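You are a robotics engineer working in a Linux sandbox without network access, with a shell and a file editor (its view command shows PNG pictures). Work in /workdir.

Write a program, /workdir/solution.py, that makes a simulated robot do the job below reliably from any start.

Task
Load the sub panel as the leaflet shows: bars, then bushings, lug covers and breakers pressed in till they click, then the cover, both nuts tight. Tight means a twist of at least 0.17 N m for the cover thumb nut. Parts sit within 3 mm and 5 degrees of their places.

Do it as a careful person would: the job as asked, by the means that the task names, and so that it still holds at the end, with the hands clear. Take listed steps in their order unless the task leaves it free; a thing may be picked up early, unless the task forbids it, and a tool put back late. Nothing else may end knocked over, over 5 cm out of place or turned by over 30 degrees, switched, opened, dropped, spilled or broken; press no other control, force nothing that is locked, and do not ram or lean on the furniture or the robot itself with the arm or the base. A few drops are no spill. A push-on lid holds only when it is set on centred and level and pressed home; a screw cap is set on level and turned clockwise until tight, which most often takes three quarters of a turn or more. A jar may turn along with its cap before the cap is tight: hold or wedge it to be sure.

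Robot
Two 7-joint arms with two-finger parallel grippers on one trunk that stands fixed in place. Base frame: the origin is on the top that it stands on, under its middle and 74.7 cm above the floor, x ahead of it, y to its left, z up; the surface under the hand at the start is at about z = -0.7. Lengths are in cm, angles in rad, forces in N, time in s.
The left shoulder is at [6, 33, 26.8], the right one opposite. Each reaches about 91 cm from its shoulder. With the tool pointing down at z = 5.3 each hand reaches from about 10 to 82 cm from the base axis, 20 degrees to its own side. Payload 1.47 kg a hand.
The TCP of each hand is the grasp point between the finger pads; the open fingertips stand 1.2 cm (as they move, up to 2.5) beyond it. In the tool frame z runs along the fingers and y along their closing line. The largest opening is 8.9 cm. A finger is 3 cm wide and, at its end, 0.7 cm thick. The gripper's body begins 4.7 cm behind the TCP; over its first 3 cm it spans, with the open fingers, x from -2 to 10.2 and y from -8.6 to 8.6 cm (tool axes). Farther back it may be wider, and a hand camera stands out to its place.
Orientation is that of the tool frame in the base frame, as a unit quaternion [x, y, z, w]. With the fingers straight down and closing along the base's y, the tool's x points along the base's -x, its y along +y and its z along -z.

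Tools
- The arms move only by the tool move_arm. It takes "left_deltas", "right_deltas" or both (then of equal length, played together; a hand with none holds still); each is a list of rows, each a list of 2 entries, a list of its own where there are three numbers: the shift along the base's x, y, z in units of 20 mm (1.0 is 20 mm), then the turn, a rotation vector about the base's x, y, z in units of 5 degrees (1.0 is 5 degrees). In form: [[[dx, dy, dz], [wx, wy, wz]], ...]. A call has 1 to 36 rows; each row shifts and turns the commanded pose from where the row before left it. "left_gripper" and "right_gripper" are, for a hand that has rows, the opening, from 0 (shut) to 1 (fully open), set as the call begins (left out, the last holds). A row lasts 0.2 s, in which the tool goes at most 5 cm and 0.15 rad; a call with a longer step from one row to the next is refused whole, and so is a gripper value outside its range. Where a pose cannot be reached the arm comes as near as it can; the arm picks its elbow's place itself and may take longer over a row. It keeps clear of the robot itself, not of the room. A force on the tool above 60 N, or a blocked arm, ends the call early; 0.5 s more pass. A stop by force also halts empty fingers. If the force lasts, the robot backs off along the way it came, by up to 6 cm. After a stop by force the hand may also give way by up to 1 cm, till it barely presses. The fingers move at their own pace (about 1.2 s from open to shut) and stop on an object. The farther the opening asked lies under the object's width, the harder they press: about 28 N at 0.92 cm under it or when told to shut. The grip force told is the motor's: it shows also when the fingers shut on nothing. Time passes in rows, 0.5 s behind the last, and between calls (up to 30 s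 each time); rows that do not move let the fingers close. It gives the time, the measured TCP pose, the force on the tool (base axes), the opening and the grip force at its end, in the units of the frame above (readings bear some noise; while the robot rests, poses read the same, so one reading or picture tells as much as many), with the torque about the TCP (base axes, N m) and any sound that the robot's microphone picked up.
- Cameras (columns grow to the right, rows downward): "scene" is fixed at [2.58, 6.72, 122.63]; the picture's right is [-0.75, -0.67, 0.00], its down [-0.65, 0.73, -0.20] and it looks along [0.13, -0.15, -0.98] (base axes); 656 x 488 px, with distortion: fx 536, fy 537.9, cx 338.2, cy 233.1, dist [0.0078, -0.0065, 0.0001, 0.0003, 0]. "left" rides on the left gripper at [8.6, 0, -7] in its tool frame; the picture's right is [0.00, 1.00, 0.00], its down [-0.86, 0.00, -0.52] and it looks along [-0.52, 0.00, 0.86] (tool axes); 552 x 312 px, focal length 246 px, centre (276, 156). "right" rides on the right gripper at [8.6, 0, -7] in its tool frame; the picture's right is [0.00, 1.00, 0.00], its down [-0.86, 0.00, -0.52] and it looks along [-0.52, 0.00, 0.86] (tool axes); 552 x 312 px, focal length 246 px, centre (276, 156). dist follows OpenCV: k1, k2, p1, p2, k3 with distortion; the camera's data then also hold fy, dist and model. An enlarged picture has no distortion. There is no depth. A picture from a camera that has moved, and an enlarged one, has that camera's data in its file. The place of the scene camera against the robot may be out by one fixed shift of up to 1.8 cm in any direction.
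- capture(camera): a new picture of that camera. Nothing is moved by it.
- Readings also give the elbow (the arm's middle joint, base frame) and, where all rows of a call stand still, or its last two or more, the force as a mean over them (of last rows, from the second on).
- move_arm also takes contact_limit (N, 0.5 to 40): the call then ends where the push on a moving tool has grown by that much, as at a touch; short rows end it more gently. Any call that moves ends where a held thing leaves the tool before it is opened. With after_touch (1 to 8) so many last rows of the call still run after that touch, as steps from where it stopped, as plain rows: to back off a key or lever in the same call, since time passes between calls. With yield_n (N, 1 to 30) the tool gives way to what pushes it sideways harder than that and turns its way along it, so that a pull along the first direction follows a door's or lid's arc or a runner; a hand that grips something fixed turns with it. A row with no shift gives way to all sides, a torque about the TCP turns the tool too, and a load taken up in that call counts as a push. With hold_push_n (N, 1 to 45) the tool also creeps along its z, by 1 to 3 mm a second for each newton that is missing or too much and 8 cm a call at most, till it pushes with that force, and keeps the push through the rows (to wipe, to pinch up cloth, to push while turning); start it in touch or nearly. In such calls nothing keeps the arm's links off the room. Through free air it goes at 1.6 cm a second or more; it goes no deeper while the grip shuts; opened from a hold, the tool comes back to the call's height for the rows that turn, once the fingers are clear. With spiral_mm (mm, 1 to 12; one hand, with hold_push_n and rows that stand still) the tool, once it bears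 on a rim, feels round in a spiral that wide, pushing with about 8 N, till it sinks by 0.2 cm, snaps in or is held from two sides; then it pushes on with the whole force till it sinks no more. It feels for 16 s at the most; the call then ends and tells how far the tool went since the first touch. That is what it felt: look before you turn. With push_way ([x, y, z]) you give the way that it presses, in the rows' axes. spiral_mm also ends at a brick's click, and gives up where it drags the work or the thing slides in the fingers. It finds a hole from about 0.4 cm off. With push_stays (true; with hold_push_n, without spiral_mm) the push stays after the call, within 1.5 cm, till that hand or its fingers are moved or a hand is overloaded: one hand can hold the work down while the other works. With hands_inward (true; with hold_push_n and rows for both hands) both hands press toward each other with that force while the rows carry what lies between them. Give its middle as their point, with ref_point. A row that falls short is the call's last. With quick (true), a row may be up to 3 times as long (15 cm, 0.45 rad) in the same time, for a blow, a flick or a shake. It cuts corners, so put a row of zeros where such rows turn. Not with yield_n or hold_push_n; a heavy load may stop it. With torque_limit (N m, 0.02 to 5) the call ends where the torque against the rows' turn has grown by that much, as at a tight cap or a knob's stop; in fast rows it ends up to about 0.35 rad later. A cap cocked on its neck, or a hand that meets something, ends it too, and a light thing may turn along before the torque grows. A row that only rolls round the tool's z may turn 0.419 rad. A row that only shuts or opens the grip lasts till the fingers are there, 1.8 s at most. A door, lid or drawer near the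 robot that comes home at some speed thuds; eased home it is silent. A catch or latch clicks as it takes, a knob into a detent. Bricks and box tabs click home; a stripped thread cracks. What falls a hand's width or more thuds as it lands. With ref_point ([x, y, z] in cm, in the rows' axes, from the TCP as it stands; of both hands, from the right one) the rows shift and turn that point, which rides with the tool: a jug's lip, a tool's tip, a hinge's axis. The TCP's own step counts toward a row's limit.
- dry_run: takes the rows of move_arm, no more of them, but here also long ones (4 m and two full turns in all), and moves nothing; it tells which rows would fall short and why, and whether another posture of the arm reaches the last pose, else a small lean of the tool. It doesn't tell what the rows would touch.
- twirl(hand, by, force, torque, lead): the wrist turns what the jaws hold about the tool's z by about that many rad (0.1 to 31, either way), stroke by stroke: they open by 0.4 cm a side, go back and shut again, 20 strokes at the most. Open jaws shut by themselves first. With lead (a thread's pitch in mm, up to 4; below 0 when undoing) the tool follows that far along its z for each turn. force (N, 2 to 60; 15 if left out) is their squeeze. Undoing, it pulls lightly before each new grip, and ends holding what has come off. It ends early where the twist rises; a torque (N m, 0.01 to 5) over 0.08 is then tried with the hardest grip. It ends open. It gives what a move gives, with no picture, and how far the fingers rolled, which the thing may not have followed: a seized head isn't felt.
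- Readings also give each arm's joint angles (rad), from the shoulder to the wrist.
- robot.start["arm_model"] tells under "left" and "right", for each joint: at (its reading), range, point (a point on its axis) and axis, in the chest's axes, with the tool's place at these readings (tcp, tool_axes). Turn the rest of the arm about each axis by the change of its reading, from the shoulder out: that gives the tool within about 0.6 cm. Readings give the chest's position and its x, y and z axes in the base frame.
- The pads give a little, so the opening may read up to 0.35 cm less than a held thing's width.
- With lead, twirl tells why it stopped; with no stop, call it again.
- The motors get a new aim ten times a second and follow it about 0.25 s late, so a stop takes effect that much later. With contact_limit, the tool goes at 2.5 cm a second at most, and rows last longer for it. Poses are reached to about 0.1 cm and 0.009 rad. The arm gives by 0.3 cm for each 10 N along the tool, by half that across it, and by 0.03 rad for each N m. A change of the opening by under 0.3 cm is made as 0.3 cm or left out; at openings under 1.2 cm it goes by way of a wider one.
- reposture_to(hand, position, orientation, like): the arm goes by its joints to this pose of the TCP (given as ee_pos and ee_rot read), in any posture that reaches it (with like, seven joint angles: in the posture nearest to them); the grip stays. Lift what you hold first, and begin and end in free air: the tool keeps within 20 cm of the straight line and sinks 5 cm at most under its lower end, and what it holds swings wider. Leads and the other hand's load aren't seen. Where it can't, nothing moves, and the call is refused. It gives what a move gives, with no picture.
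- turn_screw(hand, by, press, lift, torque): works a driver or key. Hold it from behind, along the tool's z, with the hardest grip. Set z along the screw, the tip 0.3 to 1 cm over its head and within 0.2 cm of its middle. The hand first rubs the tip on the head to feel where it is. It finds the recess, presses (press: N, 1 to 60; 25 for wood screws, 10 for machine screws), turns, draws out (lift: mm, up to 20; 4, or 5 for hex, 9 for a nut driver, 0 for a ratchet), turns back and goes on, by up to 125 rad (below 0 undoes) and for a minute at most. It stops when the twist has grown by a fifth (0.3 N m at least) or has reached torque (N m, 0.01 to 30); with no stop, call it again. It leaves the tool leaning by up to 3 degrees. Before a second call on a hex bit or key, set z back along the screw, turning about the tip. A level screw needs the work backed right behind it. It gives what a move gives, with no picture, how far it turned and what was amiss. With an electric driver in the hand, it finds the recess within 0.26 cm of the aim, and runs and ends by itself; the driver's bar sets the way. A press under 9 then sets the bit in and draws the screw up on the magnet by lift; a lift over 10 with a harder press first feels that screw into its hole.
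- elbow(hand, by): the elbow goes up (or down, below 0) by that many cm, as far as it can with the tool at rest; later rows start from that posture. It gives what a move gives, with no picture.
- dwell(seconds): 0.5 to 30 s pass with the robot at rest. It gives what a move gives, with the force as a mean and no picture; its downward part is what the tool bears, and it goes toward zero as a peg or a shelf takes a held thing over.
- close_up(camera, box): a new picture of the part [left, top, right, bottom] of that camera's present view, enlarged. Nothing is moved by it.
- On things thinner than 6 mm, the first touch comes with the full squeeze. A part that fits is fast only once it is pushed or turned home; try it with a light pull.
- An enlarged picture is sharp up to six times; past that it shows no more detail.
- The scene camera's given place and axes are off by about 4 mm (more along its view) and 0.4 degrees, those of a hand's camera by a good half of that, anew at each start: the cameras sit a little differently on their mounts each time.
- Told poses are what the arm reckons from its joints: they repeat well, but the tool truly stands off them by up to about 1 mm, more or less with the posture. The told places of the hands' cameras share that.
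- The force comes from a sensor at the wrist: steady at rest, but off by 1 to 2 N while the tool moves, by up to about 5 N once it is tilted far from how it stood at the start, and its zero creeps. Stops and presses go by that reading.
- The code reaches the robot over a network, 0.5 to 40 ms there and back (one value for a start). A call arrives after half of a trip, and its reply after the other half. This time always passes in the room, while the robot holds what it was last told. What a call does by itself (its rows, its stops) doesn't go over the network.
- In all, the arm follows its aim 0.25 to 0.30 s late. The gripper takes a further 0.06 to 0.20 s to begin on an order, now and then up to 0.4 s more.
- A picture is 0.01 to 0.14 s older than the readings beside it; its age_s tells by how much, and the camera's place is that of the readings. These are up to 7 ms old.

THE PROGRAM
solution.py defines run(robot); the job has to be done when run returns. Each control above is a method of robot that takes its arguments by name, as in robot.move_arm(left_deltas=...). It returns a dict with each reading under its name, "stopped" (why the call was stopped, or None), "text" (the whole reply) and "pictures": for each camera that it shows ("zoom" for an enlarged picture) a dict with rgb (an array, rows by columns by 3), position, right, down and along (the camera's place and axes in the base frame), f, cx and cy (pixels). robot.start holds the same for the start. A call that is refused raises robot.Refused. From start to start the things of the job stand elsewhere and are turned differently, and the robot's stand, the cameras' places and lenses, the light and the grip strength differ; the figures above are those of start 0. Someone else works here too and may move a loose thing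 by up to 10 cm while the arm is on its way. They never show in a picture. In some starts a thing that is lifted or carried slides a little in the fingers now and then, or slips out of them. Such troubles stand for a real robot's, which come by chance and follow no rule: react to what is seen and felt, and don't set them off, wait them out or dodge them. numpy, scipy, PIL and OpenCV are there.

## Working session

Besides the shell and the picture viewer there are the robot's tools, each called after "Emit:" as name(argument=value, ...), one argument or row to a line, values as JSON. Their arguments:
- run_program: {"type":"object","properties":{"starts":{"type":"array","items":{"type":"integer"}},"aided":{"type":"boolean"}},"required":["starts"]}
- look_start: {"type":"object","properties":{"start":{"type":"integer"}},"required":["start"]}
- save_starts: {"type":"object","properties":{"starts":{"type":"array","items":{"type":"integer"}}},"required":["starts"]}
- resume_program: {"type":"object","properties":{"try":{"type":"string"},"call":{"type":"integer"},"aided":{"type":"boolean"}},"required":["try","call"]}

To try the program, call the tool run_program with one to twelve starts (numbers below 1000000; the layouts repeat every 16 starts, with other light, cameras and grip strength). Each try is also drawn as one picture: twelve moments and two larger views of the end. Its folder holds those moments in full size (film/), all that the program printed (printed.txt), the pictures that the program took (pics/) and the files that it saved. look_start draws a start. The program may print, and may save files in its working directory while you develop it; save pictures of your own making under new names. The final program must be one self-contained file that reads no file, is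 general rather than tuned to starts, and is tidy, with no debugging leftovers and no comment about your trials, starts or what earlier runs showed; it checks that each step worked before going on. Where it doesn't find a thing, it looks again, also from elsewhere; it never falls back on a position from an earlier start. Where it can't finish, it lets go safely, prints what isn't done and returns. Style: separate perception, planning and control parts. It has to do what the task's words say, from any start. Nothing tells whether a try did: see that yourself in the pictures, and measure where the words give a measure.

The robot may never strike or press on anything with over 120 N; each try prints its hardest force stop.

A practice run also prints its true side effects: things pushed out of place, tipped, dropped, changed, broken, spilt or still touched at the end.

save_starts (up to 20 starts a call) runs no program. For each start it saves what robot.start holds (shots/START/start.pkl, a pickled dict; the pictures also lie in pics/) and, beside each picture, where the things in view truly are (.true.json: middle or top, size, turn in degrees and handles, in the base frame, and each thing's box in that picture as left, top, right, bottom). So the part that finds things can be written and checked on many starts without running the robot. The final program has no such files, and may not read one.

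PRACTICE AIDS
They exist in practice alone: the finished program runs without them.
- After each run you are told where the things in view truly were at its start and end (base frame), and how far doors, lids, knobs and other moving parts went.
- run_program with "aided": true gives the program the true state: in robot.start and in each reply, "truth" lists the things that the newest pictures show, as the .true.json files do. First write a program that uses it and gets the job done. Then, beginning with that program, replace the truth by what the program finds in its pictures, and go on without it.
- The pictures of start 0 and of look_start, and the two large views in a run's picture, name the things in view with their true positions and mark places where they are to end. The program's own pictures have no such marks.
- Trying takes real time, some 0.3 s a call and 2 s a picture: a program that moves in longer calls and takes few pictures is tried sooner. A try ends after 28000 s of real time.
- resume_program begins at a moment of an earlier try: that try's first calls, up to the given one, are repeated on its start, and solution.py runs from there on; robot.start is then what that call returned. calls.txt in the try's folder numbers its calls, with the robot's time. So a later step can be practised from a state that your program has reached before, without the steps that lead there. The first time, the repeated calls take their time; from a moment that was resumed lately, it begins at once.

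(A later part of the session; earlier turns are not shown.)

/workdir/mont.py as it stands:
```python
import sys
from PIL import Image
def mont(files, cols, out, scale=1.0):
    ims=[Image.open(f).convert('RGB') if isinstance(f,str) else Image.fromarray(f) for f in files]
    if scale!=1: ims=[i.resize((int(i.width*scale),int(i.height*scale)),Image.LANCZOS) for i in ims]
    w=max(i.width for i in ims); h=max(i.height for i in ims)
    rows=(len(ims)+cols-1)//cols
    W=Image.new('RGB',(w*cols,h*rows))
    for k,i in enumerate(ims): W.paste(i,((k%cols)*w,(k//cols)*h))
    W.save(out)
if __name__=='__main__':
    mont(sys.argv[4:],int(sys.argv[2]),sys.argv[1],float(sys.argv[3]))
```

```bash
cd /workdir && cat src/b_models* ; cat dev/z1.py dev/w.py dev/harness.py dev/lib.py dev/x.py
```

```text
# =============================================================================
# Models: the panel, its parts and the robot
# =============================================================================
# The panel's frame lies on the table under its middle. Its x runs along the
# row of breakers, away from the lugs; its y points to the neutral bar.

FLOOR, PAN, RIM = 2.1, 4.5, 8.9
PITCH = 2.54
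PIN_X, PIN_Y, POST_TOP = 5.5, 6.3, 4.5
HOLE_X, HOLE_Y = 12.6, 3.0
LUG_X, LUG_Y, LUG_FOOT = -12.78, 2.6, 3.9
STUDS, STUD_TOP = ((-13.6, 7.1), (13.6, -7.1)), 10.6
COVER_THICK, KNOB_Y = 0.25, 5.0
SHOULDER, FACE = 4.19, 5.58
LABEL_Y = (-0.61, 1.21)
# The row of breakers: each label, its middle in pitches and its poles.
WAYS = (("60 A", -3.0, 2), ("20 A", -1.5, 1), ("15 A", -0.5, 1),
        ("30 A", 1.0, 2), ("GFI", 2.5, 1), ("15 A", 3.5, 1))

LABELS = union(box((x * PITCH - n * PITCH / 2 + 0.19, x * PITCH + n * PITCH / 2 - 0.19),
                   LABEL_Y, (PAN, PAN)) for _, x, n in WAYS)
CASE = union([box(15.25, (8.5 * s, 8.75 * s), (FLOOR - 0.2, RIM)) for s in (-1, 1)]
             + [box((15.0 * s, 15.25 * s), 8.75, (FLOOR - 0.2, RIM)) for s in (-1, 1)]
             + [box(15.0, 8.5, (FLOOR - 0.2, FLOOR))])
BULK = box(15.25, 8.75, (0, RIM))
BATTENS = union(box((6.7 * s, 10.3 * s), 10.5, (0, FLOOR - 0.2)) for s in (-1, 1))
INSIDE = union(
    [box(10.35, 3.9, (FLOOR, PAN)), box((-13.55, -10.35), 3.9, (FLOOR, LUG_FOOT))]
    + [box(10.35, (3.9 * s, 4.15 * s), (FLOOR, 5.3)) for s in (-1, 1)]
    + [box((x * PITCH - 0.07, x * PITCH + 0.07), (2.03, 3.25), (PAN, 5.6))
       for x in np.arange(-3.5, 4)]
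    + [cylinder(PIN_X * a, PIN_Y * b, d, z) for a in (-1, 1) for b in (-1, 1)
       for d, z in ((1.4, (FLOOR, POST_TOP)), (0.5, (POST_TOP, 5.7)))]
    + [box((LUG_X - 0.7, LUG_X + 0.7), (LUG_Y * s - 0.7, LUG_Y * s + 0.7), (LUG_FOOT, 5.3))
       for s in (-1, 1)]
    + [cylinder(HOLE_X, HOLE_Y * s, 2.2, (FLOOR, FLOOR)) for s in (-1, 1)]
    + [cylinder(x, y, d, z) for x, y in STUDS
       for d, z in ((1.4, (FLOOR, RIM)), (0.6, (RIM, STUD_TOP)))])
PANEL = CASE + INSIDE + LABELS

# The leaflet's frame lies under the middle of its front edge, x pointing behind it.
LEAFLET_FACE = box((0, 29.7), 21.0, (-0.2, 0)).at(turn("y", -62))
LEAFLET = LEAFLET_FACE + box((7, 19.5), 16.0, (0, 12)) + box((0.5, 19.5), 21.0, (0, 1))


# How paints show: hue in degrees, saturation, and the log of their lightness against the table.
PAINTS = {"black": (0, 0, -0.8), "grey": (0, 0, 0.2), "white": (0, 0, 0.65),
          "steel": (35, 0.1, 0.2), "copper": (21, 0.68, 0.1), "yellow": (43, 0.84, 0.55),
          "red": (4, 0.74, -0.2), "orange": (21, 0.73, 0.2), "blue": (222, 0.65, -0.15),
          "green": (128, 0.44, -0.5)}
PALE = ("grey", "white", "steel")


@dataclass(frozen=True, eq=False)
class Kind:
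    """A kind of part. Its frame lies under its middle when it stands as it will in the panel."""

    name: str
    shape: Shape
    paints: tuple   # the colours of its first solids
    rests: tuple    # the turns from upright into each outline that it can show on the table
    twins: tuple    # the turns about its middle that change that outline little
    folds: int      # how many ways round it fits its place; 0 if any way does
    faces: tuple    # boxes and cylinders that the fingers may take across their y
    holds: tuple    # places (x, y, z) for the fingertips that leave it free to go into the panel
    leans: tuple = (0,)     # and the angles by which the fingers may lean there

    @cached_property
    def corners(self):
        points = self.shape.skin(0.5)
        return points[ConvexHull(points).vertices]

    @cached_property
    def middle(self):
        return shift(*(self.corners.min(0) + self.corners.max(0)) / 2)

    @cached_property
    def radius(self):
        return length(self.corners - self.middle[:3, 3]).max()

    @cached_property
    def size(self):
        return round(float(self.shape.halves[0].prod() * self.shape.halves[0, 1]), 1)

    def lying(self, attitude):
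        """Its pose in that attitude with its middle over the origin and its lowest point at 0."""
        pose = attitude @ inverse(self.middle)
        return raised(pose, -moved(pose, self.corners)[:, 2].min())

    @cached_property
    def spins(self):
        """The turns about its z that make no difference to it."""
        return np.array([turn("z", a) for a in range(0, 360, 360 // (self.folds or 36))])

    @cached_property
    def attitudes(self):
        """One turn from upright for each face that it can lie on."""
        turns = [rest @ twin for rest in self.rests for twin in self.twins]
        return list({tuple(np.round(t[2, :3]).astype(int)): t for t in turns[::-1]}.values())

    def is_usual(self, pose):
        """Whether it lies as such parts mostly do: in its first rest, or the mirror of it."""
        return pose[2, 2] > -0.5 and abs(pose[2, :3] @ self.rests[0][2, :3]) > 0.9

    def nearest_spin(self, pose, like):
        """Of the poses that make no difference to it, the one most like another."""
        step = 360 / (self.folds or 36000)
        return pose @ turn("z", step * round(heading(inverse(pose) @ like) / step))

    def lookalikes(self, pose):
        return [pose @ self.middle @ twin @ inverse(self.middle) for twin in self.twins]


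SAME, QUARTER = np.eye(4), turn("z", 90)
ON_SIDE, ON_END, OVER = turn("y", 90), turn("x", 90), turn("x", 180)


def breaker(name, poles, body, toggle, extra=Shape()):
    """The slot that takes the stab is at the +y end; the toggle is nearer the other."""
    side = poles * PITCH / 2 - 0.05
    block, crown = box(side, 3.79, (0, SHOULDER)), box(side - 0.02, 2.18, (SHOULDER, FACE))
    marks = union(box((x - 0.15, x + 0.15), (-3.79, -1.7), (0, 0)).at(OVER)
                  + cylinder(x, -3.08, 0.69, (SHOULDER, SHOULDER)) for x in spread(side - 1.22, 3.0))
    shape = block + box(side - 0.68, (-1.16, -0.33), (FACE, 6.55)) + crown + marks + extra
    faces = (crown, block, box(3.79, side, (0, SHOULDER)).at(QUARTER),
             box(side, (0, FACE), (-2.18, -0.8)).at(ON_END))
    return Kind(name, shape, (body, toggle), (ON_SIDE, SAME, ON_END), (SAME, turn("z", 180)), 1,
                faces, ((max(0.0, 1.7 - side), 0, SHOULDER + 0.15),))


def bar(name, metal):
    """The screws are on top; two holes take the panel's pins."""
    block = box(7.0, 0.55, (0, 1.6))
    slots = union(box((x - 0.25, x + 0.25), 0.05, (1.6, 1.6)) for x in range(-4, 5))
    pin_holes = union(cylinder(PIN_X * s, 0, 0.6, (0.8, 0.8)).at(shift(z=0.8) @ face)
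                      for s in (-1, 1) for face in (SAME, OVER))
    wire_holes = union(cylinder(x, 0, 0.38, (0.55, 0.55)).at(shift(z=0.68) @ turn("x", angle))
                       for x in range(-4, 5) for angle in (-90, 90))
    return Kind(name, block + slots + pin_holes + wire_holes, (metal,), (SAME, ON_END), (SAME, OVER), 2,
                (block, box(7.0, (0, 1.6), 0.55).at(ON_END)), tuple((x, 0, 0.7) for x in (0, -2, 2)))


NEUTRAL_BAR, GROUND_BAR = bar("neutral bar", "grey"), bar("ground bar", "copper")
BREAKERS = {"60 A": breaker("60 A breaker", 2, "black", "red"),
            "30 A": breaker("30 A breaker", 2, "grey", "green"),
            "20 A": breaker("20 A breaker", 1, "grey", "orange"),
            "15 A": breaker("15 A breaker", 1, "black", "blue"),
            "GFI": breaker("GFI breaker", 1, "white", "black", box(0.45, (0.13, 0.69), (FACE, 5.75)))}
HEAD, DISC = cylinder(0, 0, 2.9, (0.8, 2.2)), cylinder(0, 0, 2.64, (0.35, 1.5))
BUSHING = Kind("bushing", union(
    [HEAD, cylinder(0, 0, 2.1, (0, 0.8)), cylinder(0, 0, 2.6, (2.3, 2.3)),
     cylinder(0, 0, 1.6, (2.3, 2.3)), cylinder(0, 0, 1.6, (0, 0)).at(OVER)]),
    ("black",), (SAME, ON_SIDE, OVER), (SAME, OVER), 0, (HEAD,), ((0, 0, 1.55),), (0, -10, 10))
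CUBE = box(1.04, 1.04, (0, 2.08))
GROOVE = union(box(1.0, 0.02, (1.04, 1.04)).at(turn("z", a) @ shift(z=1.8) @ ON_END)
               for a in range(0, 360, 90))
LUG_COVER = Kind("lug cover", CUBE + GROOVE + box(0.79, 0.79, (0, 0)).at(OVER),
                 ("yellow",), (SAME,), (SAME, OVER, *(turn(a, d) for a in "xy" for d in (-90, 90))),
                 4, (CUBE,), ((0, 0, 1.1),), (0, -10, 10))
NUT = Kind("thumb nut", union(
    [DISC, cylinder(0, 0, 1.6, (0, 0.35)), cylinder(0, 0, 0.64, (1.5, 1.5)),
     cylinder(0, 0, 0.64, (0, 0)).at(OVER)]),
    ("steel",), (SAME, ON_SIDE), (SAME, OVER), 0, (DISC,), ((0, 0, 0.5),))
KNOBS = tuple(cylinder(0, KNOB_Y * s, 2.17, (1.4, 2.5)) for s in (-1, 1))
COVER = Kind("cover", union(
    [box(15.55, 9.05, (0, COVER_THICK)), *KNOBS, box(10.2, 2.35, (COVER_THICK, COVER_THICK))]
    + [cylinder(0, KNOB_Y * s, 1.35, (COVER_THICK, 1.4)) for s in (-1, 1)]
    + [cylinder(x, y, 0.82, (COVER_THICK, COVER_THICK)) for x, y in STUDS]),
    ("grey", "black"), (SAME,), (SAME,), 2, KNOBS[:1], ((0, -KNOB_Y, COVER_THICK + 0.1),))


@dataclass(frozen=True, eq=False)
class Seat:
    """A place in the panel for a part."""

    kind: Kind
    pose: np.ndarray    # in the panel's frame
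    lead: float         # how far above its place the part first meets the panel
    clicks: bool = False
    proud: float = 0.0  # how far above its place the gripper still has to be well clear
    thread: float = 0.0  # how far it is screwed down
    aside: float = 0.0  # how far along x it keeps from its neighbour on the way down


# The steps of the leaflet, in their order.
SEATS = (Seat(NEUTRAL_BAR, shift(0, PIN_Y, POST_TOP), 1.2),
         Seat(GROUND_BAR, shift(0, -PIN_Y, POST_TOP), 1.2),
         *(Seat(BUSHING, shift(HOLE_X, y, FLOOR - 0.8), 0.8, True, 0.4) for y in (HOLE_Y, -HOLE_Y)),
         *(Seat(LUG_COVER, shift(LUG_X, y, LUG_FOOT), 1.4, True, 0.3) for y in (LUG_Y, -LUG_Y)),
         *(Seat(BREAKERS[label], shift(x * PITCH, 0, PAN), 1.1, True, aside=0.4)
           for label, x, _ in WAYS),
         Seat(COVER, shift(z=RIM), STUD_TOP - RIM),
         *(Seat(NUT, shift(x, y, RIM + COVER_THICK), STUD_TOP - RIM - COVER_THICK, thread=0.6)
           for x, y in STUDS))
KINDS = tuple(dict.fromkeys(seat.kind for seat in SEATS))

# What belongs to the robot's stand: the camera mast and the arms' base plates.
MAST = (cylinder(0, 0, 11.0, (-2, 9)) + box((-11, 7.5), 3.0, (9, 12))
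        + cylinder(0, 0, 5.0, (0, 70)).at(shift(-0.5, 0, 11) @ turn("y", -12))
        + box((-24, 0), 9.0, (70, 92)))
PLATES = union(box((-4, 13.6), (26.4 * s, 39.6 * s), (-2, 0))
               + cylinder(6, 33 * s, 12.8, (0, 1.2)) for s in (-1, 1))
COLUMNS = union(cylinder(6, 33 * s, 11.0, (0, 32)) for s in (-1, 1))

# The robot lets neither hand come nearer to the columns than this.
KEEP_OUT = union(cylinder(x, 33 * s, 13.5, heights) for s in (-1, 1)
                 for x, heights in ((6.5, (-5, 32)), (7.2, (1, 9.6)), (7.7, (2.5, 9.6))))

OPEN = 8.88
CAMERA = np.array([[0, -0.8555, -0.5178, 8.6], [1, 0, 0, 0],
                   [0, -0.5178, 0.8555, -7.0], [0, 0, 0, 1]])
# The pads of the fully open fingers, as the camera sees them.
PADS = union(box(1.47, (4.47 * s, 5.27 * s), (-2.6, 1.15)) for s in (-1, 1))
# Capsules round the right arm standing straight up, from its shoulder: the
# number of joints before the link, two ends and a radius.
LINKS = ((0, (0, 0, -22), (0, 0, -11), 5.0),
         (1, (0, 0, -11), (0, 0, 0), 5.0), (1, (0, 0, 0), (0, 5, 0), 5.2),
         (2, (0, 8.5, 0), (0, 8.5, 11), 5.2), (2, (0, 8.5, 11), (0, 0, 15), 5.0),
         (3, (0, 0, 17), (5, 0, 28.5), 5.0), (3, (5.25, 0, 29.3), (5.25, -4, 29.3), 5.0),
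         (4, (5.25, -8.5, 29.3), (-1, -8, 39), 4.6), (4, (-1, -8, 39), (-2.5, 0, 42), 4.6),
         (4, (-2.5, 0, 42), (-2.5, 0, 49), 4.5),
         (5, (-2.5, 0, 49), (-2.5, -6.5, 58), 3.6), (5, (-2.5, -6.5, 58), (-2.5, -6, 63.5), 4.0),
         (6, (-2.5, -4, 63.5), (-2.5, 0, 63.5), 4.6), (6, (-2.5, 0, 63.5), (-10.1, 0, 62), 4.5),
         (6, (-10.1, 0, 61), (-10.1, 0, 71), 4.3))


def fingertip(opening):
    """How far the fingertips stand beyond the TCP; they swing on 5.5 cm links."""
    return np.sqrt(5.5 ** 2 - (opening / 2 - 0.89) ** 2) - 3.0


def strut(start, end, half_x, half_thick):
    """A box between two (y, z) places of the tool frame."""
    (y, z), along = np.add(start, end) / 2, np.subtract(end, start)
    angle = np.degrees(np.arctan2(along[1], along[0]))
    return box(half_x, length(along) / 2, half_thick).at(shift(0, y, z) @ turn("x", angle))


def fingers_shape(opening):
    """Both fingers with their links, in the tool's frame."""
    y, tip = opening / 2, fingertip(opening)
    elbow = (np.interp(opening, (0, 2.9, 5.3, OPEN), (4.8, 6.1, 7.1, 8.2)),
             np.interp(opening, (0, 2.9, 5.3, OPEN), (-4.0, -4.5, -5.3, -6.8)))
    joint, heel = (y + 1.05, tip - 4.6), (y + 2.9, tip - 6.2)
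    finger = (box(1.5, (y, y + 0.75), (tip - 3.9, tip))
              + box(0.85, (y + 0.75, y + 1.25), (tip - 3.9, tip - 1.0))
              + box(1.4, (y + 0.3, y + 1.7), (tip - 5.3, tip - 3.9))
              + strut(joint, heel, 1.3, 0.65) + strut(heel, elbow, 0.7, 0.6)
              + strut(np.add(elbow, (0.1, 0.4)), (3.5, -9.3), 0.7, 0.55)
              + strut(joint, (2.0, -7.6), 1.4, 0.6))
    return finger + finger.at(turn("z", 180))


HOUSING = (box((-2.1, 2.85), 5.2, (-14.5, -4.7)) + box(2.7, 3.8, (-14.5, -6.2))
           + cylinder(0, 0, 7.4, (-15.0, -9.0)) + box((-5.7, -3.3), 1.7, (-11.8, -7.8)))
CAMERA_CASE = box(1.3, 1.3, (-2.7, -0.2)).at(CAMERA) + box((3.5, 8), 0.6, (-12, -8.5))


@lru_cache(maxsize=None)
def gripper_points(opening, spacing=0.8):
    return np.concatenate([fingers_shape(opening).skin(spacing), HOUSING.skin(2 * spacing),
                           CAMERA_CASE.skin(2 * spacing)])


JOB=[None]; LINES=[]; T0=time.time(); _print=print
def tr(*a):
    LINES.append(' '.join(str(x) for x in a)); open('trace.txt','w').write('\n'.join(LINES)+'\n')
def print(*a,**k):
    flush(); tr('**',*a,'c%d s%d'%(CALLS[0],len(SHOTS))); _print(*a,**k)
def f(v,n=2): return '['+' '.join('%.*f'%(n,x) for x in np.ravel(v))+']'
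def wrap(owner,name,after,before=None):
    g=globals() if owner is None else None
    fn=g[name] if g else getattr(owner,name)
    def w(*a,**k):
        c=before(*a,**k) if before else None
        r=fn(*a,**k)
        if after: after(r,c,*a,**k)
        return r
    if g: g[name]=w
    else: setattr(owner,name,w)
LASTFIT=[None]
def _fit(r,c,*a,**k): LASTFIT[0]=r
wrap(None,'fit',_fit)
def _fih(r,c,kind,pose,view,bl):
    a,b=inverse(view.tool)@pose,inverse(view.tool)@r[0]
    tr('  inhand',f(b[:3,3]-a[:3,3]),f(np.degrees(gap(a,b)[3:]),1),'%.2f'%r[1],'s%d'%view.number); SHOTS[view.number]['fits']=[(kind.name,r[0])]; SHOTS[view.number]['prior']=pose
wrap(None,'find_in_hand',_fih)
def _meas(r,c,sk,hand,part,held,goal):
    P=r[1]@inverse(goal)@sk.scene.panel; SHOTS[-1]['fits']=[(part.kind.name,hand.pose@r[0]),('panel',P)]; LINES[-1]+=' panel '+f(gap(goal,r[1])[:3]@hand.pose[:3,:3])+' %.2f'%LASTFIT[0][1]
wrap(Skills,'measure',_meas)
def _rec0(kind,pose,view,bl): SHOTS[view.number]['fits']=[(kind.name,pose)]; SHOTS[view.number]['prior']=pose
def _recog(r,c,kind,pose,view,bl):
    SHOTS[view.number]['fits']=[(kind.name,r[0])]; g=gap(pose,r[0]); tr('  seen',f(g[:3]),f(np.degrees(g[3:]),0),'s%d'%view.number,'' if max(r[1],key=r[1].get) is kind else 'AS '+f(list(r[1].values())))
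wrap(None,'recognise',_recog,_rec0)
def _pin(r,c,kind,pose,views,bl):
    if views: SHOTS[-1]['fits']=[(kind.name,r)]; LINES[-1]+=' '+f(gap(pose,r)[:3])+'%.2f'%LASTFIT[0][1]
wrap(None,'pinpoint',_pin)
def _shows(r,c,kind,pose,view,bl):
    flush(); SHOTS[-1]['fits']=[(kind.name,LASTFIT[0][0])]; SHOTS[-1]['prior']=pose; m=(pose@kind.middle)[:3,3]
    tr('  shows',r,f(gap(pose,LASTFIT[0][0])[:3]),'%.2f'%LASTFIT[0][1],'s%d'%view.number,[(f(np.array(t['centre'])-m,1),t.get('tilt')) for t in TRUTH[0] if length(np.array(t['centre'])-m)<1.5])
wrap(None,'shows_at',_shows)
GOAL=[np.eye(4)]; BUF=[]
def _fw0(hand,goal,lead): GOAL[0]=goal; BUF.clear()
def flush(*a,**k):
    if BUF: tr('   ',' '.join(BUF)[:900]); BUF.clear()
wrap(Hand,'find_way_in',lambda *a:BUF.append('|'),_fw0)
def _bear(r,c,hand,push,idle):
    d=gap(GOAL[0],hand.pose)[:3]; BUF.append('%.2f/%.0f%s%s'%(d[2],r[2],'(%.0f)'%length(r[:2]) if length(r[:2])>4 else '','!' if hand.rig.clicks>c else ''))
wrap(Hand,'bear',_bear,lambda hand,*a:hand.rig.clicks)
def _feel(r,c,hand,goal,limit=6,pace=0):
    if limit==3.0:
        d=gap(GOAL[0],hand.pose)[:3]; BUF.append('[%.2f,%.2f>%.2f]'%(*d[:2]@GOAL[0][:2,:2],d[2]))
wrap(Hand,'feel',_feel)
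TRUTH=[[]]
def _tr(r,c,rig,tool,**k):
    if 'truth' in r: TRUTH[0]=r['truth']
    if tool=='twirl': BUF.append('twirl:%s/%s'%(r.get('fingers rolled'),(r['stopped'] or 'None')[:28]))
    for l in r['text'].splitlines():
        if l.startswith('heard') and 'snap' not in l: flush(); tr('  ',l,'c%d'%CALLS[0])
wrap(Rig,'call',_tr)
def _pic(r,c,*a): SHOTS[-1]['truth']=TRUTH[0]
wrap(Hand,'picture',_pic)
def _perf0(sk,m,seat):
    flush(); t=m.take.pose@m.grip.tool; pickle.dump(state(JOB[0]),open('ck_%d.pkl'%CALLS[0],'wb'))
    tr(m.part.kind.name,m.hand.name,'SEAT' if m.seats else 'PASS' if m.then else 'to '+f(m.leave.pose[:2,3],0)+'up%.0f'%m.leave.pose[2,2],'from',f(m.part.middle,1),'up%.1f'%m.part.pose[2,2],'w%.1f tilt%.0f cost%.0f'%(m.grip.width,np.degrees(np.arccos(-t[2,2].clip(-1,1))),m.cost),'c%d t%.0f'%(CALLS[0],time.time()-T0))
wrap(Skills,'perform',flush,_perf0)
def _sp(r,c,hand):
    d=gap(GOAL[0],hand.pose)[:3]; BUF.append('spiral[%.2f,%.2f>%.2f]'%(*d[:2]@GOAL[0][:2,:2],d[2]))
wrap(Hand,'spiral',_sp)
wrap(Skills,'press_home',None,lambda *a:BUF.append('FINGERTIP'))
wrap(Hand,'screw_down',lambda r,c,hand,goal,*w:BUF.append('screwed %s strokes %d z%.2f'%(r,(CALLS[0]-c)//4,hand.height-goal[2,3])),lambda *a:CALLS[0])
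def _rv0(S,views,area):
    if S.top is not None: pickle.dump(dict(state(JOB[0]),views=[v.number for v in views],area=vars(area)),open('rv_%d.pkl'%CALLS[0],'wb'))
    return list(S.parts)
def _rv(r,c,S,views,area):
    tr('  review',f(area.poses[0,:2,3],0),'c%d t%.0f'%(CALLS[0],time.time()-T0),'gone',[p.kind.name for p in c if p not in S.parts],'new',[p.kind.name+f(p.middle,1)+'up%.1f'%p.pose[2,2] for p in S.parts if p not in c] if c else '','missing',[k.name for k in S.missing()],'strays',len(S.strays.poses))
wrap(Scene,'review',_rv,_rv0)
def _spot0(S,kind,region,views): pickle.dump(dict(state(JOB[0]),views=[v.number for v in views],area=vars(region),kind=kind.name),open('rv_%d.pkl'%CALLS[0],'wb'))
def _spot(r,c,S,kind,region,views):
    p=r[0]
    for v in views: SHOTS[v.number]['fits']=[(kind.name,p.pose)]
    tr('  spot',f(region.poses[0,:3,3],0),f(region.halves[0,:1],0),'c%d s%d+%d t%.0f'%(CALLS[0],views[0].number if views else 0,len(views),time.time()-T0),f(p.middle,1),'tilt%.0f sup%.2f'%(np.degrees(np.arccos(p.pose[2,2].clip(-1,1))),r[1]),[(t['name'][-9:],t.get('tilt')) for t in TRUTH[0] if length(np.array(t['centre'])-p.middle)<0.8])
wrap(Scene,'spot',_spot,_spot0)
def _ji(r,c,job,robot): JOB[0]=job; START[0]=START[0] or robot.start
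wrap(Job,'__init__',_ji)
def _srch(job,place): tr('  search',f(place,1))
wrap(Job,'search',None,_srch)
_run=run
def run(robot):
    try:
        _run(robot); job=JOB[0]; P=job.scene.panel
        for h in job.hands:
            q=job.planner.viewpoint(h,P[:3,3]+(0,0,38),P[:3,3]+(0,0,9)) if P is not None else None
            if q is not None: job.skills.go(h,q); cv2.imwrite('end.png',h.focus(CASE.at(P),2).rgb[...,::-1]); job.stand_back(); break
    finally: flush(); tr('end c%d t%.0f sim%.0f'%(CALLS[0],time.time()-T0,JOB[0].rig.reading['time'])); finish()
def resume(robot,ck):
    job=begin(robot,ck); to_do=list(SEATS)[sum(p.seated for p in job.scene.parts):]
    try:
        while to_do: job.install(to_do[0]); to_do.pop(0)
        print('done')
    except Trouble as e: print('FAILED',e)
    finally: flush(); finish()
    job.stand_back()

# practice only: let parts go on the way to the panel
DROPS={}; RNG=[None]
_present=Skills.present
def present(sk,move,held,seat):
    key=move.part.kind.name.split()[-1]
    if DROPS.get(key,0)>0 and RNG[0].random()<{'breaker':0.3,'cover':1,'nut':1}.get(key,0.6) and (move.part.kind is not LUG_COVER or DROPS.pop('lug',0)):
        hand,part=move.hand,move.part
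        if part.kind is not LUG_COVER: DROPS[key]-=1
        space=sk.planner.space(hand,part,sk.rig.other(hand).posture,headroom=4.5)
        stops=[hand.posture]+space.route(hand.posture,move.leave.posture,cargo_points(hand.opening,part.kind.shape.at(held)))
        line=np.concatenate([a+np.linspace(0,1,41)[1:,None]*(b-a) for a,b in zip(stops,stops[1:])])
        xy=moved(inverse(sk.scene.panel),(hand.chain.tool(line)@held)[:,:3,3])[:,:2]
        if part.kind is COVER: k=np.flatnonzero(length(xy)<RNG[0].uniform(8,27))[0]
        else: ok=np.flatnonzero((np.abs(xy)<(15,8.5)).all(1)); k=ok[int(RNG[0].random()**2*len(ok))]
        for q in stops[1:k//40+1]+[line[k]]: hand.swing(q)
        hand.set_opening(OPEN); sk.rig.call('dwell',seconds=1.5)
        tr('** DROP at',f(xy[k],1),'z%.0f'%(hand.pose@held)[2,3]); raise Lost('dropped')
    return _present(sk,move,held,seat)
Skills.present=present
_install=Job.install
def install(job,seat):
    if RNG[0] is None:
        RNG[0]=np.random.default_rng(int(abs(job.scene.panel[1,3])*1000)); DROPS.update(cover=1,nut=1,breaker=1); DROPS[RNG[0].choice(['lug','bushing'])]=1
        globals()['TRIES']=8
    try: _install(job,seat)
    except Stuck as e:
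        print('STUCK',e); pickle.dump(state(job),open('st_%d.pkl'%CALLS[0],'wb'))
        if seat.kind is COVER: raise
Job.install=install
# ---- dev harness
import pickle, time, os, re
np.set_printoptions(precision=2,suppress=True,linewidth=170)
K={s.kind.name:s.kind for s in SEATS}
SHOTS=[]; CALLS=[0]; VERBOSE=[False]; LOGF=[]
_vinit=View.__init__
def _rec(self,shot,lens,tool,opening,posture=None):
    _vinit(self,shot,lens,tool,opening,posture); self.number=len(SHOTS)
    SHOTS.append(dict(shot=dict(shot),fix=lens.fix,table=lens.table,grey=lens.grey,tool=tool,opening=opening,call=CALLS[0]))
View.__init__=_rec
_call=Rig.call
def _logged(self,tool,**a):
    try: r=_call(self,tool,**a)
    except Trouble as e:
        CALLS[0]+=1; LOGF.append('%d %s %s\n   %s'%(CALLS[0],tool,{k:v for k,v in a.items() if 'deltas' not in k},self.reading.get('text','')+'\nstopped RAISED '+str(e))); raise
    CALLS[0]+=1
    LOGF.append('%d %s %s\n   %s'%(CALLS[0],tool,{k:v for k,v in a.items() if 'deltas' not in k},r['text']))
    return r
Rig.call=_logged
def p6(T): return np.r_[T[:3,3],np.degrees(Rotation.from_matrix(T[:3,:3]).as_rotvec())]
def state(job):
    S=job.scene
    return dict(start={k:v for k,v in START[0].items() if k!='pictures'},lens={h.name:vars(h.lens) for h in job.hands},table=S.table,top=vars(S.top),panel=S.panel,
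      fixtures=vars(S.fixtures),strays=vars(S.strays),parts=[(p.kind.name,p.pose,p.seated) for p in S.parts],call=CALLS[0])
def checkpoint(job,name):
    pickle.dump(state(job),open('ck_%s.pkl'%name,'wb')); print('checkpoint',name,'call',CALLS[0],'t %.0f'%job.rig.reading['time'])
START=[None]
def begin(robot,ck=None):
    if ck is None:
        START[0]=robot.start; return Job(robot)
    d=pickle.load(open(ck,'rb')); now=robot.start; START[0]=d['start']
    class Proxy:
        start=d['start']
        def __getattr__(s,n): return getattr(robot,n)
    job=Job(Proxy()); CALLS[0]=d['call']
    job.rig.reading=now if 'left_ee_pos' in now else robot.dwell(seconds=0.5)
    for h in job.hands: vars(h.lens).update(d['lens'][h.name])
    S=job.scene; S.table,S.top,S.panel=d['table'],Shape(**d['top']),d['panel']
    S.fixtures=Shape(**d['fixtures']); S.strays=Shape(**d['strays'])+Shape(**d.get('rest',{})); S.parts[:]=[Part(K[n],T,s) for n,T,s in d['parts']]
    return job
def finish(first=0):
    pickle.dump(SHOTS[first:],open('shots.pkl','wb')); open('log.txt','w').write('\n'.join(LOGF))
def brief(job,hand,tag=''):
    r=job.rig.reading; t=r['text']
    print(tag,'F',np.array(r[hand.name+'_wrist_force']),'open',r[hand.name+'_opening'],'stop:',r['stopped'],'| sound:',r.get('sound'))
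import sys,glob,pickle,time,json
sys.path.insert(0,'/workdir'); sys.path.insert(0,'/workdir/dev')
for _f in sorted(glob.glob('/workdir/src/[a-z]*.py')):
    exec(compile(open(_f).read(),_f,'exec'),globals())
from mont import mont
np.set_printoptions(precision=3,suppress=True,linewidth=170)
def load(f): return pickle.load(open(f,'rb'))
def tool_of(st,h):
    T=shift(*st[h+'_ee_pos']); T[:3,:3]=Rotation.from_quat(st[h+'_ee_rot']).as_matrix(); return T
def views_of(L,fixes):
    out=[]
    for p in L:
        h=p['cam']; v=View(p,fixes[h],tool_of(p['st'],h),p['st'][h+'_opening']); v.tag=p.get('tag'); v.hand=h; v.st=p['st']; out.append(v)
    return out
def overlay(v,items,blockers=Shape(),s=2,spacing=0.25,crop=None):
    im=cv2.resize(v.rgb,None,fx=s,fy=s,interpolation=cv2.INTER_CUBIC)
    for shape,pose in items:
        p,t=visible_edges(v,shape,pose,blockers,spacing)
        if not len(p): continue
        uv,n=edge_normals(v,moved(pose,p),t@pose[:3,:3].T)
        m,c=nearest_edges(v,uv,n,2)
        for q,mm,cc in zip(uv,m,c):
            x,y=((q+0.5)*s-0.5).round().astype(int)
            cv2.circle(im,(int(x),int(y)),1,(0,255,0) if abs(mm)<1 and cc>0.5 else (255,0,255),-1)
    return im
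def p6(T): return np.r_[T[:3,3],np.degrees(Rotation.from_matrix(T[:3,:3]).as_rotvec())]

def survey(s):
    fx={'left':Lens(),'right':Lens()}
    V=views_of(load(f'/workdir/data/survey{s}.pkl'),fx)
    for l in fx.values(): l.learn_colours([v for v in V if v.tag=='survey'])
    tr={(t['name'],tuple(t['centre'])):t for v in V for t in v.st.get('truth',[])}
    return V,fx,list(tr.values())
def shots(run):
    out=[]; import re
    hands={int(a):b for a,b in re.findall(r"\n(\d+) (?:close_up|capture) \{'camera': '(\w+)'",'\n'+open(glob.glob(f'/workdir/runs/{run}*/log.txt')[0]).read())}
    for d in load(glob.glob(f'/workdir/runs/{run}*/shots.pkl')[0]):
        l=Lens(); l.fix,l.table,l.grey=d['fix'],d['table'],d['grey']; v=View(d['shot'],l,d['tool'],d['opening']); v.call=d['call']; v.opening=d['opening']; v.hand=hands.get(d['call']); v.truth=d.get('truth',[]); v.d=d; v.number=len(out); out.append(v)
    return out
K={s.kind.name:s.kind for s in SEATS}
def scene_ck(f):
    d=load(f); S=Scene(d['table'],Shape(**d['top']),d['panel'],Shape(**d['fixtures']),Shape(**d['strays'])+Shape(**d.get('rest',{})),[Part(K[n],T,s) for n,T,s in d['parts']]); return S
def rect(v,pose,z,xr,yr,ppc=60):
    x,y=np.meshgrid(np.arange(*xr,1/ppc),np.arange(yr[1],yr[0],-1/ppc))
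    return sample(v.rgb,v.project(moved(pose,np.stack([x,y,0*x+z],-1).reshape(-1,3))).reshape(*x.shape,2))
def planner_ck(run,n):
    f=sorted(glob.glob(f"/workdir/runs/{run}*/[cr][kv]_{n}.pkl"))[0]; S=scene_ck(f)
    class R: start=load(f)['start']
    rig=Rig(R); return S,rig,Planner(list(rig.hands.values()),S)
def reading_at(run,n,rig):
    import re
    t=open(glob.glob(f'/workdir/runs/{run}*/log.txt')[0]).read(); r=dict(rig.reading)
    for blk in re.split(r'\n(?=\d+ [a-z_]+ \{)',t):
        if int(blk.split()[0])<=n:
            for k,v in re.findall(r'\n((?:left|right)_[a-z_ ]+): ([\[\d].*)',blk): r[k]=json.loads(v)
    rig.reading=r

def run(robot):
    ck=open('/workdir/dev/ck.txt').read().strip()
    job=begin(robot,ck); globals()['TRIES']=5
    try: job.free_nuts(); print('done',ck,[p.middle for p in job.scene.loose(NUT)])
    except Trouble as e: print('FAILED',e)
    finally: flush(); finish()
```

Emit:
run_program(
  starts=[119,120,123,124],
)

```text
start 119: the program ran to its end; ended at 1829 s after 1222 calls; force stops 0; side effects: none; picture: runs/062_start119/film.png
truly, at the start (base frame, cm): silver neutral bar middle [31.4, -47.3, 0.3], turned 118.0 degrees; copper ground bar middle [60.3, -33.2, 0.3], turned -95.0 degrees; gray panel cover middle [39.0, 40.6, 2.2], turned -136.0 degrees; black double breaker middle [19.9, -18.6, 2.0], turned 23.0 degrees; gray single breaker middle [49.3, -19.0, 0.8], turned -123.0 degrees; black single breaker middle [40.1, -41.1, 0.8], turned -166.0 degrees; gray double breaker middle [14.8, -6.9, 2.0], turned -72.0 degrees; white single breaker middle [51.8, -38.1, 0.8], turned 71.0 degrees; black single breaker middle [37.1, -22.2, 0.8], turned -11.0 degrees; black cable bushing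 middle [36.1, 20.2, 0.7], turned -66.0 degrees; cover thumb nut middle [51.2, 15.6, 0.3], turned 113.0 degrees; black cable bushing middle [11.3, 24.0, 0.7], turned 64.0 degrees; yellow lug cover middle [46.7, -7.2, 0.6], turned 152.0 degrees; cover thumb nut middle [41.3, 13.1, 0.3], turned -13.0 degrees; leaflet middle [66.8, 2.1, 12.8], turned -81.0 degrees
truly, at the end (base frame, cm): copper ground bar middle [25.3, -2.2, 4.8], turned -84.0 degrees; gray panel cover middle [31.5, -1.5, 9.7], turned -84.0 degrees; black double breaker middle [30.7, 6.1, 7.4], turned -85.0 degrees; gray single breaker middle [31.1, 2.3, 7.4], turned -84.0 degrees; black single breaker middle [32.5, -10.3, 7.4], turned -83.0 degrees; gray double breaker middle [31.8, -4.0, 7.4], turned -84.0 degrees; white single breaker middle [32.2, -7.8, 7.4], turned -84.0 degrees; black single breaker middle [31.4, -0.2, 7.4], turned -84.0 degrees; cover thumb nut middle [37.1, 12.8, 9.5], turned -115.0 degrees; yellow lug cover middle [32.8, 11.5, 4.5], turned 96.0 degrees; cover thumb nut middle [26.0, -15.8, 9.5], turned -20.0 degrees
The panel is loaded and both nuts are tight.

start 120: the program ran to its end; ended at 1835 s after 1269 calls; force stops 0; side effects: none; picture: runs/062_start120/film.png
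truly, at the start (base frame, cm): silver neutral bar middle [56.9, -59.2, 0.1], turned 120.0 degrees; copper ground bar middle [44.1, -62.8, 0.1], turned 78.0 degrees; gray panel cover middle [19.6, 13.4, 1.9], turned 177.0 degrees; black double breaker middle [37.9, -46.8, 1.8], turned 17.0 degrees; gray single breaker middle [23.7, -61.2, 0.5], turned 31.0 degrees; black single breaker middle [42.3, -34.9, 2.6], turned 166.0 degrees; gray double breaker middle [10.9, -71.6, 1.8], turned -145.0 degrees; white single breaker middle [21.8, -49.8, 0.5], turned -51.0 degrees; black single breaker middle [34.4, -60.3, 0.5], turned -67.0 degrees; black cable bushing middle [17.2, -4.5, 0.5], turned -115.0 degrees; yellow lug cover middle [38.8, -18.1, 0.4], turned 6.0 degrees; cover thumb nut middle [44.5, -14.6, 0.1], turned -121.0 degrees; black cable bushing middle [12.5, -22.3, 0.5], turned 90.0 degrees; yellow lug cover middle [36.8, -5.2, 0.4], turned 49.0 degrees; cover thumb nut middle [41.3, -8.9, 0.1], turned 75.0 degrees; leaflet middle [61.4, -24.2, 12.6], turned -97.0 degrees
truly, at the end (base frame, cm): gray panel cover middle [26.5, -24.4, 9.5], turned -93.0 degrees; black double breaker middle [26.9, -16.6, 7.1], turned -93.0 degrees; gray single breaker middle [26.7, -20.5, 7.1], turned -93.0 degrees; black single breaker middle [26.6, -23.0, 7.1], turned -93.0 degrees; gray double breaker middle [26.4, -26.8, 7.1], turned -93.0 degrees; white single breaker middle [26.2, -30.6, 7.1], turned -94.0 degrees; black single breaker middle [26.1, -33.1, 7.1], turned -93.0 degrees; yellow lug cover middle [24.6, -11.3, 4.3], turned -93.0 degrees; cover thumb nut middle [18.8, -37.5, 9.3], turned 71.0 degrees; yellow lug cover middle [29.8, -11.6, 4.3], turned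 -93.0 degrees; cover thumb nut middle [34.3, -11.0, 9.3], turned 91.0 degrees
Looking again: the part slipped out of the fingers.
The panel is loaded and both nuts are tight.

start 123: the program ran to its end; ended at 1799 s after 1183 calls; force stops 0; side effects: none; picture: runs/062_start123/film.png
truly, at the start (base frame, cm): silver neutral bar middle [46.4, -56.4, 0.4], turned 10.0 degrees; copper ground bar middle [22.8, -39.3, 0.4], turned 160.0 degrees; gray panel cover middle [26.1, 16.2, 2.3], turned 174.0 degrees; black double breaker middle [12.6, -23.1, 2.1], turned 13.0 degrees; gray single breaker middle [37.7, -46.7, 0.9], turned 27.0 degrees; black single breaker middle [25.2, -48.1, 0.9], turned -55.0 degrees; gray double breaker middle [41.3, -32.9, 2.1], turned -119.0 degrees; white single breaker middle [19.8, -67.0, 0.9], turned -65.0 degrees; black single breaker middle [38.7, -63.7, 0.9], turned 104.0 degrees; black cable bushing middle [12.9, -5.5, 0.8], turned -179.0 degrees; yellow lug cover middle [47.3, -2.3, 0.7], turned 103.0 degrees; cover thumb nut middle [40.9, -5.9, 0.4], turned -119.0 degrees; black cable bushing middle [39.9, -0.1, 0.8], turned 123.0 degrees; yellow lug cover middle [49.3, -18.1, 0.7], turned -58.0 degrees; cover thumb nut middle [57.5, 6.0, 0.4], turned 70.0 degrees; leaflet middle [64.0, -23.5, 12.9], turned -94.0 degrees
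truly, at the end (base frame, cm): gray panel cover middle [28.4, -17.1, 9.8], turned 86.0 degrees; black double breaker middle [28.9, -9.5, 7.5], turned -94.0 degrees; gray single breaker middle [28.7, -13.3, 7.5], turned -94.0 degrees; black single breaker middle [27.8, -26.0, 7.5], turned -94.0 degrees; gray double breaker middle [28.3, -19.7, 7.5], turned -94.0 degrees; white single breaker middle [28.0, -23.5, 7.6], turned -94.0 degrees; black single breaker middle [28.5, -15.9, 7.5], turned -93.0 degrees; yellow lug cover middle [31.9, -4.5, 4.6], turned 86.0 degrees; cover thumb nut middle [20.5, -30.2, 9.6], turned -159.0 degrees; black cable bushing middle [24.6, -29.5, 2.1], turned 125.0 degrees; yellow lug cover middle [26.7, -4.2, 4.6], turned -94.0 degrees; cover thumb nut middle [36.4, -4.0, 9.6], turned 42.0 degrees
The panel is loaded and both nuts are tight.

start 124: the program ran to its end; ended at 2183 s after 1438 calls; force stops 0; side effects: none; picture: runs/062_start124/film.png
truly, at the start (base frame, cm): silver neutral bar middle [30.8, -56.8, 0.1], turned -28.0 degrees; copper ground bar middle [48.6, -38.8, 0.1], turned 92.0 degrees; gray panel cover middle [47.7, 37.4, 1.7], turned -5.0 degrees; black double breaker middle [19.4, -32.3, 1.8], turned -117.0 degrees; gray single breaker middle [9.1, -12.6, 0.6], turned 87.0 degrees; black single breaker middle [36.2, -29.5, 0.6], turned 14.0 degrees; gray double breaker middle [14.2, -1.9, 1.8], turned -28.0 degrees; white single breaker middle [45.4, -11.8, 0.6], turned -56.0 degrees; black cable bushing middle [50.8, -3.3, 0.5], turned 69.0 degrees; yellow lug cover middle [45.1, -1.2, 0.4], turned -62.0 degrees; cover thumb nut middle [32.5, 9.7, 0.1], turned 179.0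 degrees; black cable bushing middle [15.2, 7.0, 0.5], turned -119.0 degrees; yellow lug cover middle [20.2, 20.0, 0.4], turned 102.0 degrees; cover thumb nut middle [47.4, 8.3, 0.1], turned 81.0 degrees; leaflet middle [64.8, -15.5, 12.6], turned -97.0 degrees; panel cover rest middle [49.7, 28.5, 0.0], turned -87.0 degrees
truly, at the end (base frame, cm): copper ground bar middle [23.5, -6.5, 4.6], turned 83.0 degrees; gray panel cover middle [29.7, -7.2, 9.5], turned -96.0 degrees; black double breaker middle [30.7, 0.4, 7.2], turned -96.0 degrees; gray single breaker middle [30.2, -3.4, 7.2], turned -96.0 degrees; black single breaker middle [29.9, -5.9, 7.2], turned -96.0 degrees; gray double breaker middle [29.5, -9.7, 7.2], turned -96.0 degrees; white single breaker middle [29.1, -13.5, 7.2], turned -96.0 degrees; black single breaker middle [28.8, -16.0, 7.2], turned -96.0 degrees; black cable bushing middle [31.4, -20.0, 1.8], turned -24.0 degrees; yellow lug cover middle [33.8, 5.3, 4.3], turned 173.0 degrees; cover thumb nut middle [21.2, -19.9, 9.3], turned -114.0 degrees; cover thumb nut middle [38.4, 5.5, 9.3], turned 76.0 degrees
Looking again: the part slipped out of the fingers.
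Looking again: the part slipped out of the fingers.
Looking again: the part slipped out of the fingers.
The panel is loaded and both nuts are tight.
```

View /workdir/runs/062_start124/film.png

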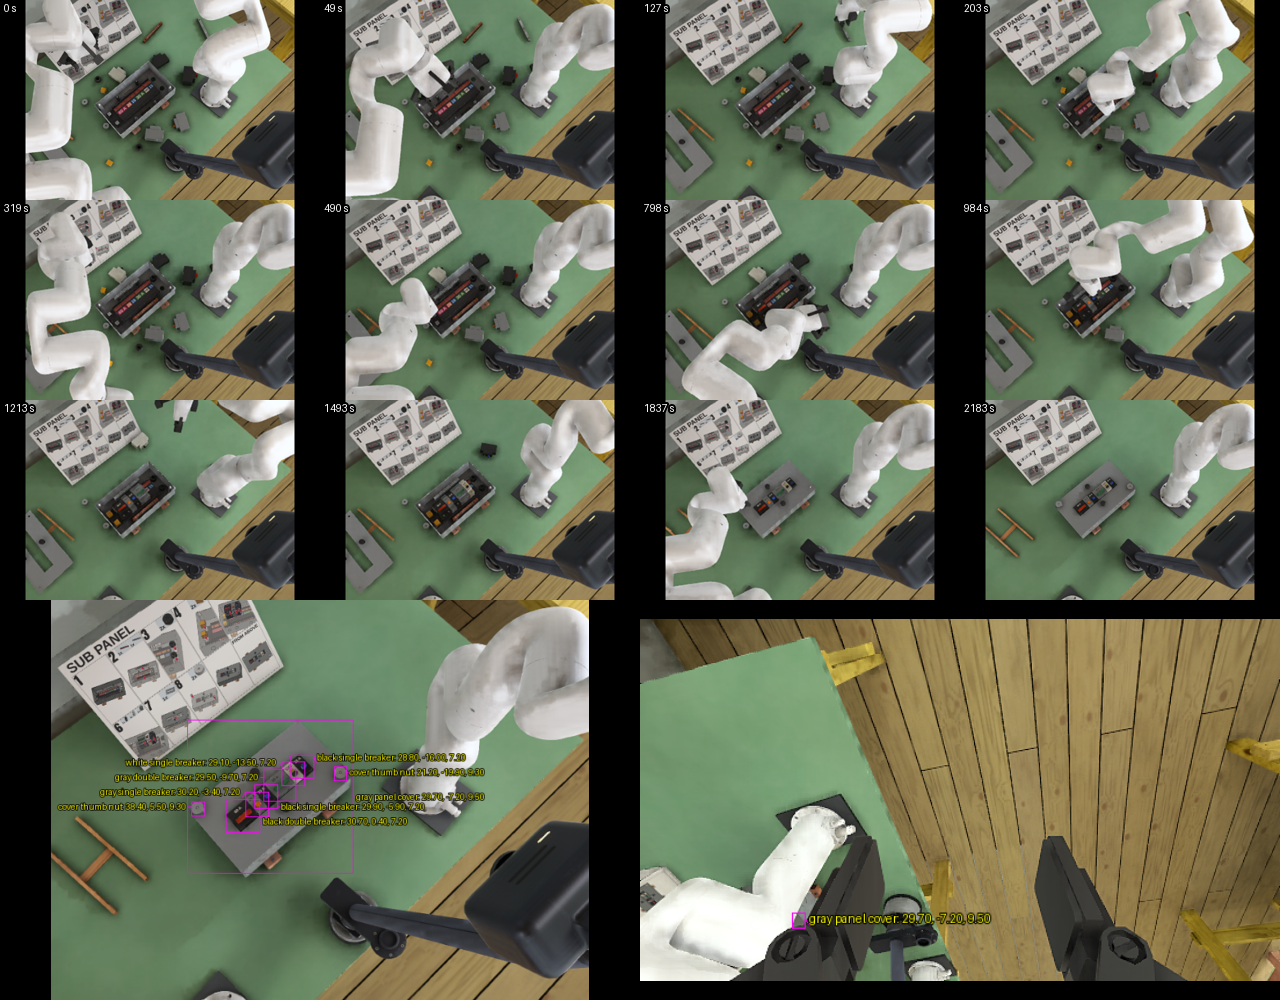

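```bash
cd /workdir && cp solution.py data/solution_w13_safe.py && ls runs/062_start124 runs/062_start124/film | head -40; for s in 104 110; do echo == $s; grep -n -A22 -m1 DROP runs/061_start$s/trace.txt | cut -c1-200; done
```

```text
runs/062_start124:
calls.txt
film
film.png
pics
printed.txt
solution.py

runs/062_start124/film:
00_0s.png
01_49s.png
02_127s.png
03_203s.png
04_319s.png
05_490s.png
06_798s.png
07_984s.png
08_1213s.png
09_1493s.png
10_1837s.png
11_2183s.png
== 104
20:** DROP at [-14.4 -2.4] z14
21-** Looking again: dropped. c247 s108
22-  search [24.9 -9.8 14.2]
23-  review [25 -10] c271 t481 gone [] new [] missing ['bushing'] strays 10
24-  spot [38 -23 1] [2] c284 s124+4 t503 [34.2 -21.4 2.4] tilt85 sup0.32 []
25-  spot [13 -25 1] [2] c300 s128+3 t536 [11.4 -27.7 1.7] tilt123 sup0.27 []
26-  spot [27 -14 6] [5] c312 s131+4 t560 [33.9 -16.3 3.5] tilt85 sup0.35 []
27-  spot [34 -16 4] [2] c325 s135+4 t589 [31.3 -18.6 4.4] tilt100 sup0.45 []
28-  spot [26 -24 6] [5] c338 s139+4 t622 [31.0 -27.0 5.0] tilt82 sup0.43 []
29-  spot [31 -27 5] [2] c350 s143+4 t647 [31.0 -24.3 5.0] tilt94 sup0.44 []
30-  spot [30 13 2] [5] c362 s147+4 t671 [33.3 4.3 0.8] tilt69 sup0.38 []
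31-  spot [33 4 1] [2] c374 s151+4 t697 [32.5 5.7 0.1] tilt56 sup0.18 []
32-  spot [20 13 2] [5] c387 s155+4 t725 [20.0 18.6 2.0] tilt19 sup0.43 []
33-  spot [20 19 2] [2] c401 s159+4 t749 [20.3 18.6 1.4] tilt28 sup0.30 []
34-  spot [26 -34 6] [5] c416 s163+4 t780 [28.9 -37.0 1.9] tilt0 sup0.70 [('e bushing', 0)]
35-  spot [29 -37 2] [2] c438 s167+4 t822 [28.9 -37.0 1.8] tilt0 sup0.69 [('e bushing', 0)]
36-bushing left to [46 0]up1 from [12.5 -22.4 0.4] up1.0 w2.9 tilt15 cost35 c438 t838
37-  seen [0.06 0.00 -0.15] [0 0 -0] s171  [-0.01 0.08 0.11]0.61 [0.02 -0.02 -0.03]0.66 [-0.03 -0.02 0.00]0.77
38-bushing right SEAT from [46.0 0.0 0.5] up1.0 w2.9 tilt0 cost20 c473 t906
39-  seen [0.07 -0.02 -0.08] [-0 0 -0] s175  [-0.01 0.00 0.02]0.74 [0.00 -0.01 -0.03]0.74 [-0.00 -0.04 0.00]0.76
40-  inhand [-0.01 0.01 -0.02] [0.0 -0.0 0.0] 0.83 s179 panel [0.10 0.03 0.02] 0.71
41-    [-0.11,0.10>2.24] 2.24/2 2.25/5 2.25/7 2.25/7 spiral[-0.16,-0.13>2.23] 2.25/4 2.25/5 2.25/3 2.24/0 [-0.19,0.10>2.24] 2.25/2 2.25/4 2.23/7 2.23/7 spiral[-0.19,-0.07>2.25] 2.24/5 2.24/5 2.23/3 2.
42-** Trying again: the part does not go into its seat. c551 s181
== 110
21:** DROP at [12.6 3.0] z14
22-** Looking again: dropped. c284 s114
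23-  search [30.9 0.1 14.0]
24-  review [31 0] c309 t580 gone [] new [] missing ['bushing'] strays 5
25-  spot [28 3 6] [5] c321 s130+4 t604 [31.0 0.1 1.9] tilt0 sup0.53 [('e bushing', 0)]
26-  spot [31 0 2] [2] c334 s134+4 t632 [31.0 0.1 1.8] tilt0 sup0.67 [('e bushing', 0)]
27-bushing right SEAT from [17.5 20.5 0.4] up1.0 w2.9 tilt0 cost15 c334 t633
28-  seen [0.02 -0.03 -0.12] [-0 0 -0] s138  [0.00 -0.01 -0.02]0.77 [-0.04 -0.00 0.08]0.75 [-0.00 0.04 0.00]0.76
29-** Trying again: the bushing met something above its seat. c370 s142
30-bushing right SEAT from [17.5 20.5 0.4] up1.0 w2.9 tilt10 cost17 c370 t708
31-  seen [0.14 0.04 -0.12] [-0 0 -0] s142  [-0.06 -0.00 0.11]0.78 [0.03 0.01 -0.05]0.78 [-0.01 0.05 0.00]0.78
32-** Trying again: the bushing met something above its seat. c396 s146
33-bushing right SEAT from [17.5 20.5 0.4] up1.0 w2.9 tilt0 cost20 c396 t757
34-  seen [0.05 0.04 -0.13] [-0 0 0] s146  [-0.00 -0.00 -0.02]0.78 [-0.04 -0.00 0.10]0.76 [-0.02 -0.05 -0.00]0.74
35-** Trying again: the bushing met something above its seat. c424 s150
36-bushing right SEAT from [17.5 20.5 0.4] up1.0 w2.9 tilt10 cost22 c424 t811
37-  seen [0.02 -0.00 -0.11] [-0 0 0] s150  [-0.03 -0.02 0.07]0.79 [0.04 0.01 -0.07]0.79 [0.03 0.03 0.00]0.76
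38-  inhand [-0.02 0.01 -0.03] [-0.0 -0.0 -0.0] 0.79 s154 panel [-0.02 0.00 0.13] 0.66
39-    [0.16,-0.00>2.44] 2.43/2 2.42/4 2.42/7 2.42/6 spiral[0.52,-0.13>2.38] 2.38/5 2.38/3 2.38/0 [0.81,-0.18>2.07] 2.06/3 2.06/6 2.06/4 2.05/6 spiral[0.09,-0.64>2.06] 2.08/5 2.08/6 2.09/2 [0.25,-0.63
40-** Trying again: the part does not go into its seat. c492 s156
41-  search [17.5 20.5 0.4]
42-  review [18 20] c534 t1041 gone [] new ['bushing[17.8 20.5 0.4]up1.0'] missing [] strays 5
43-  spot [18 21 0] [2] c557 s172+4 t1077 [17.8 20.6 0.3] tilt0 sup0.54 [('e bushing', 0)]
```

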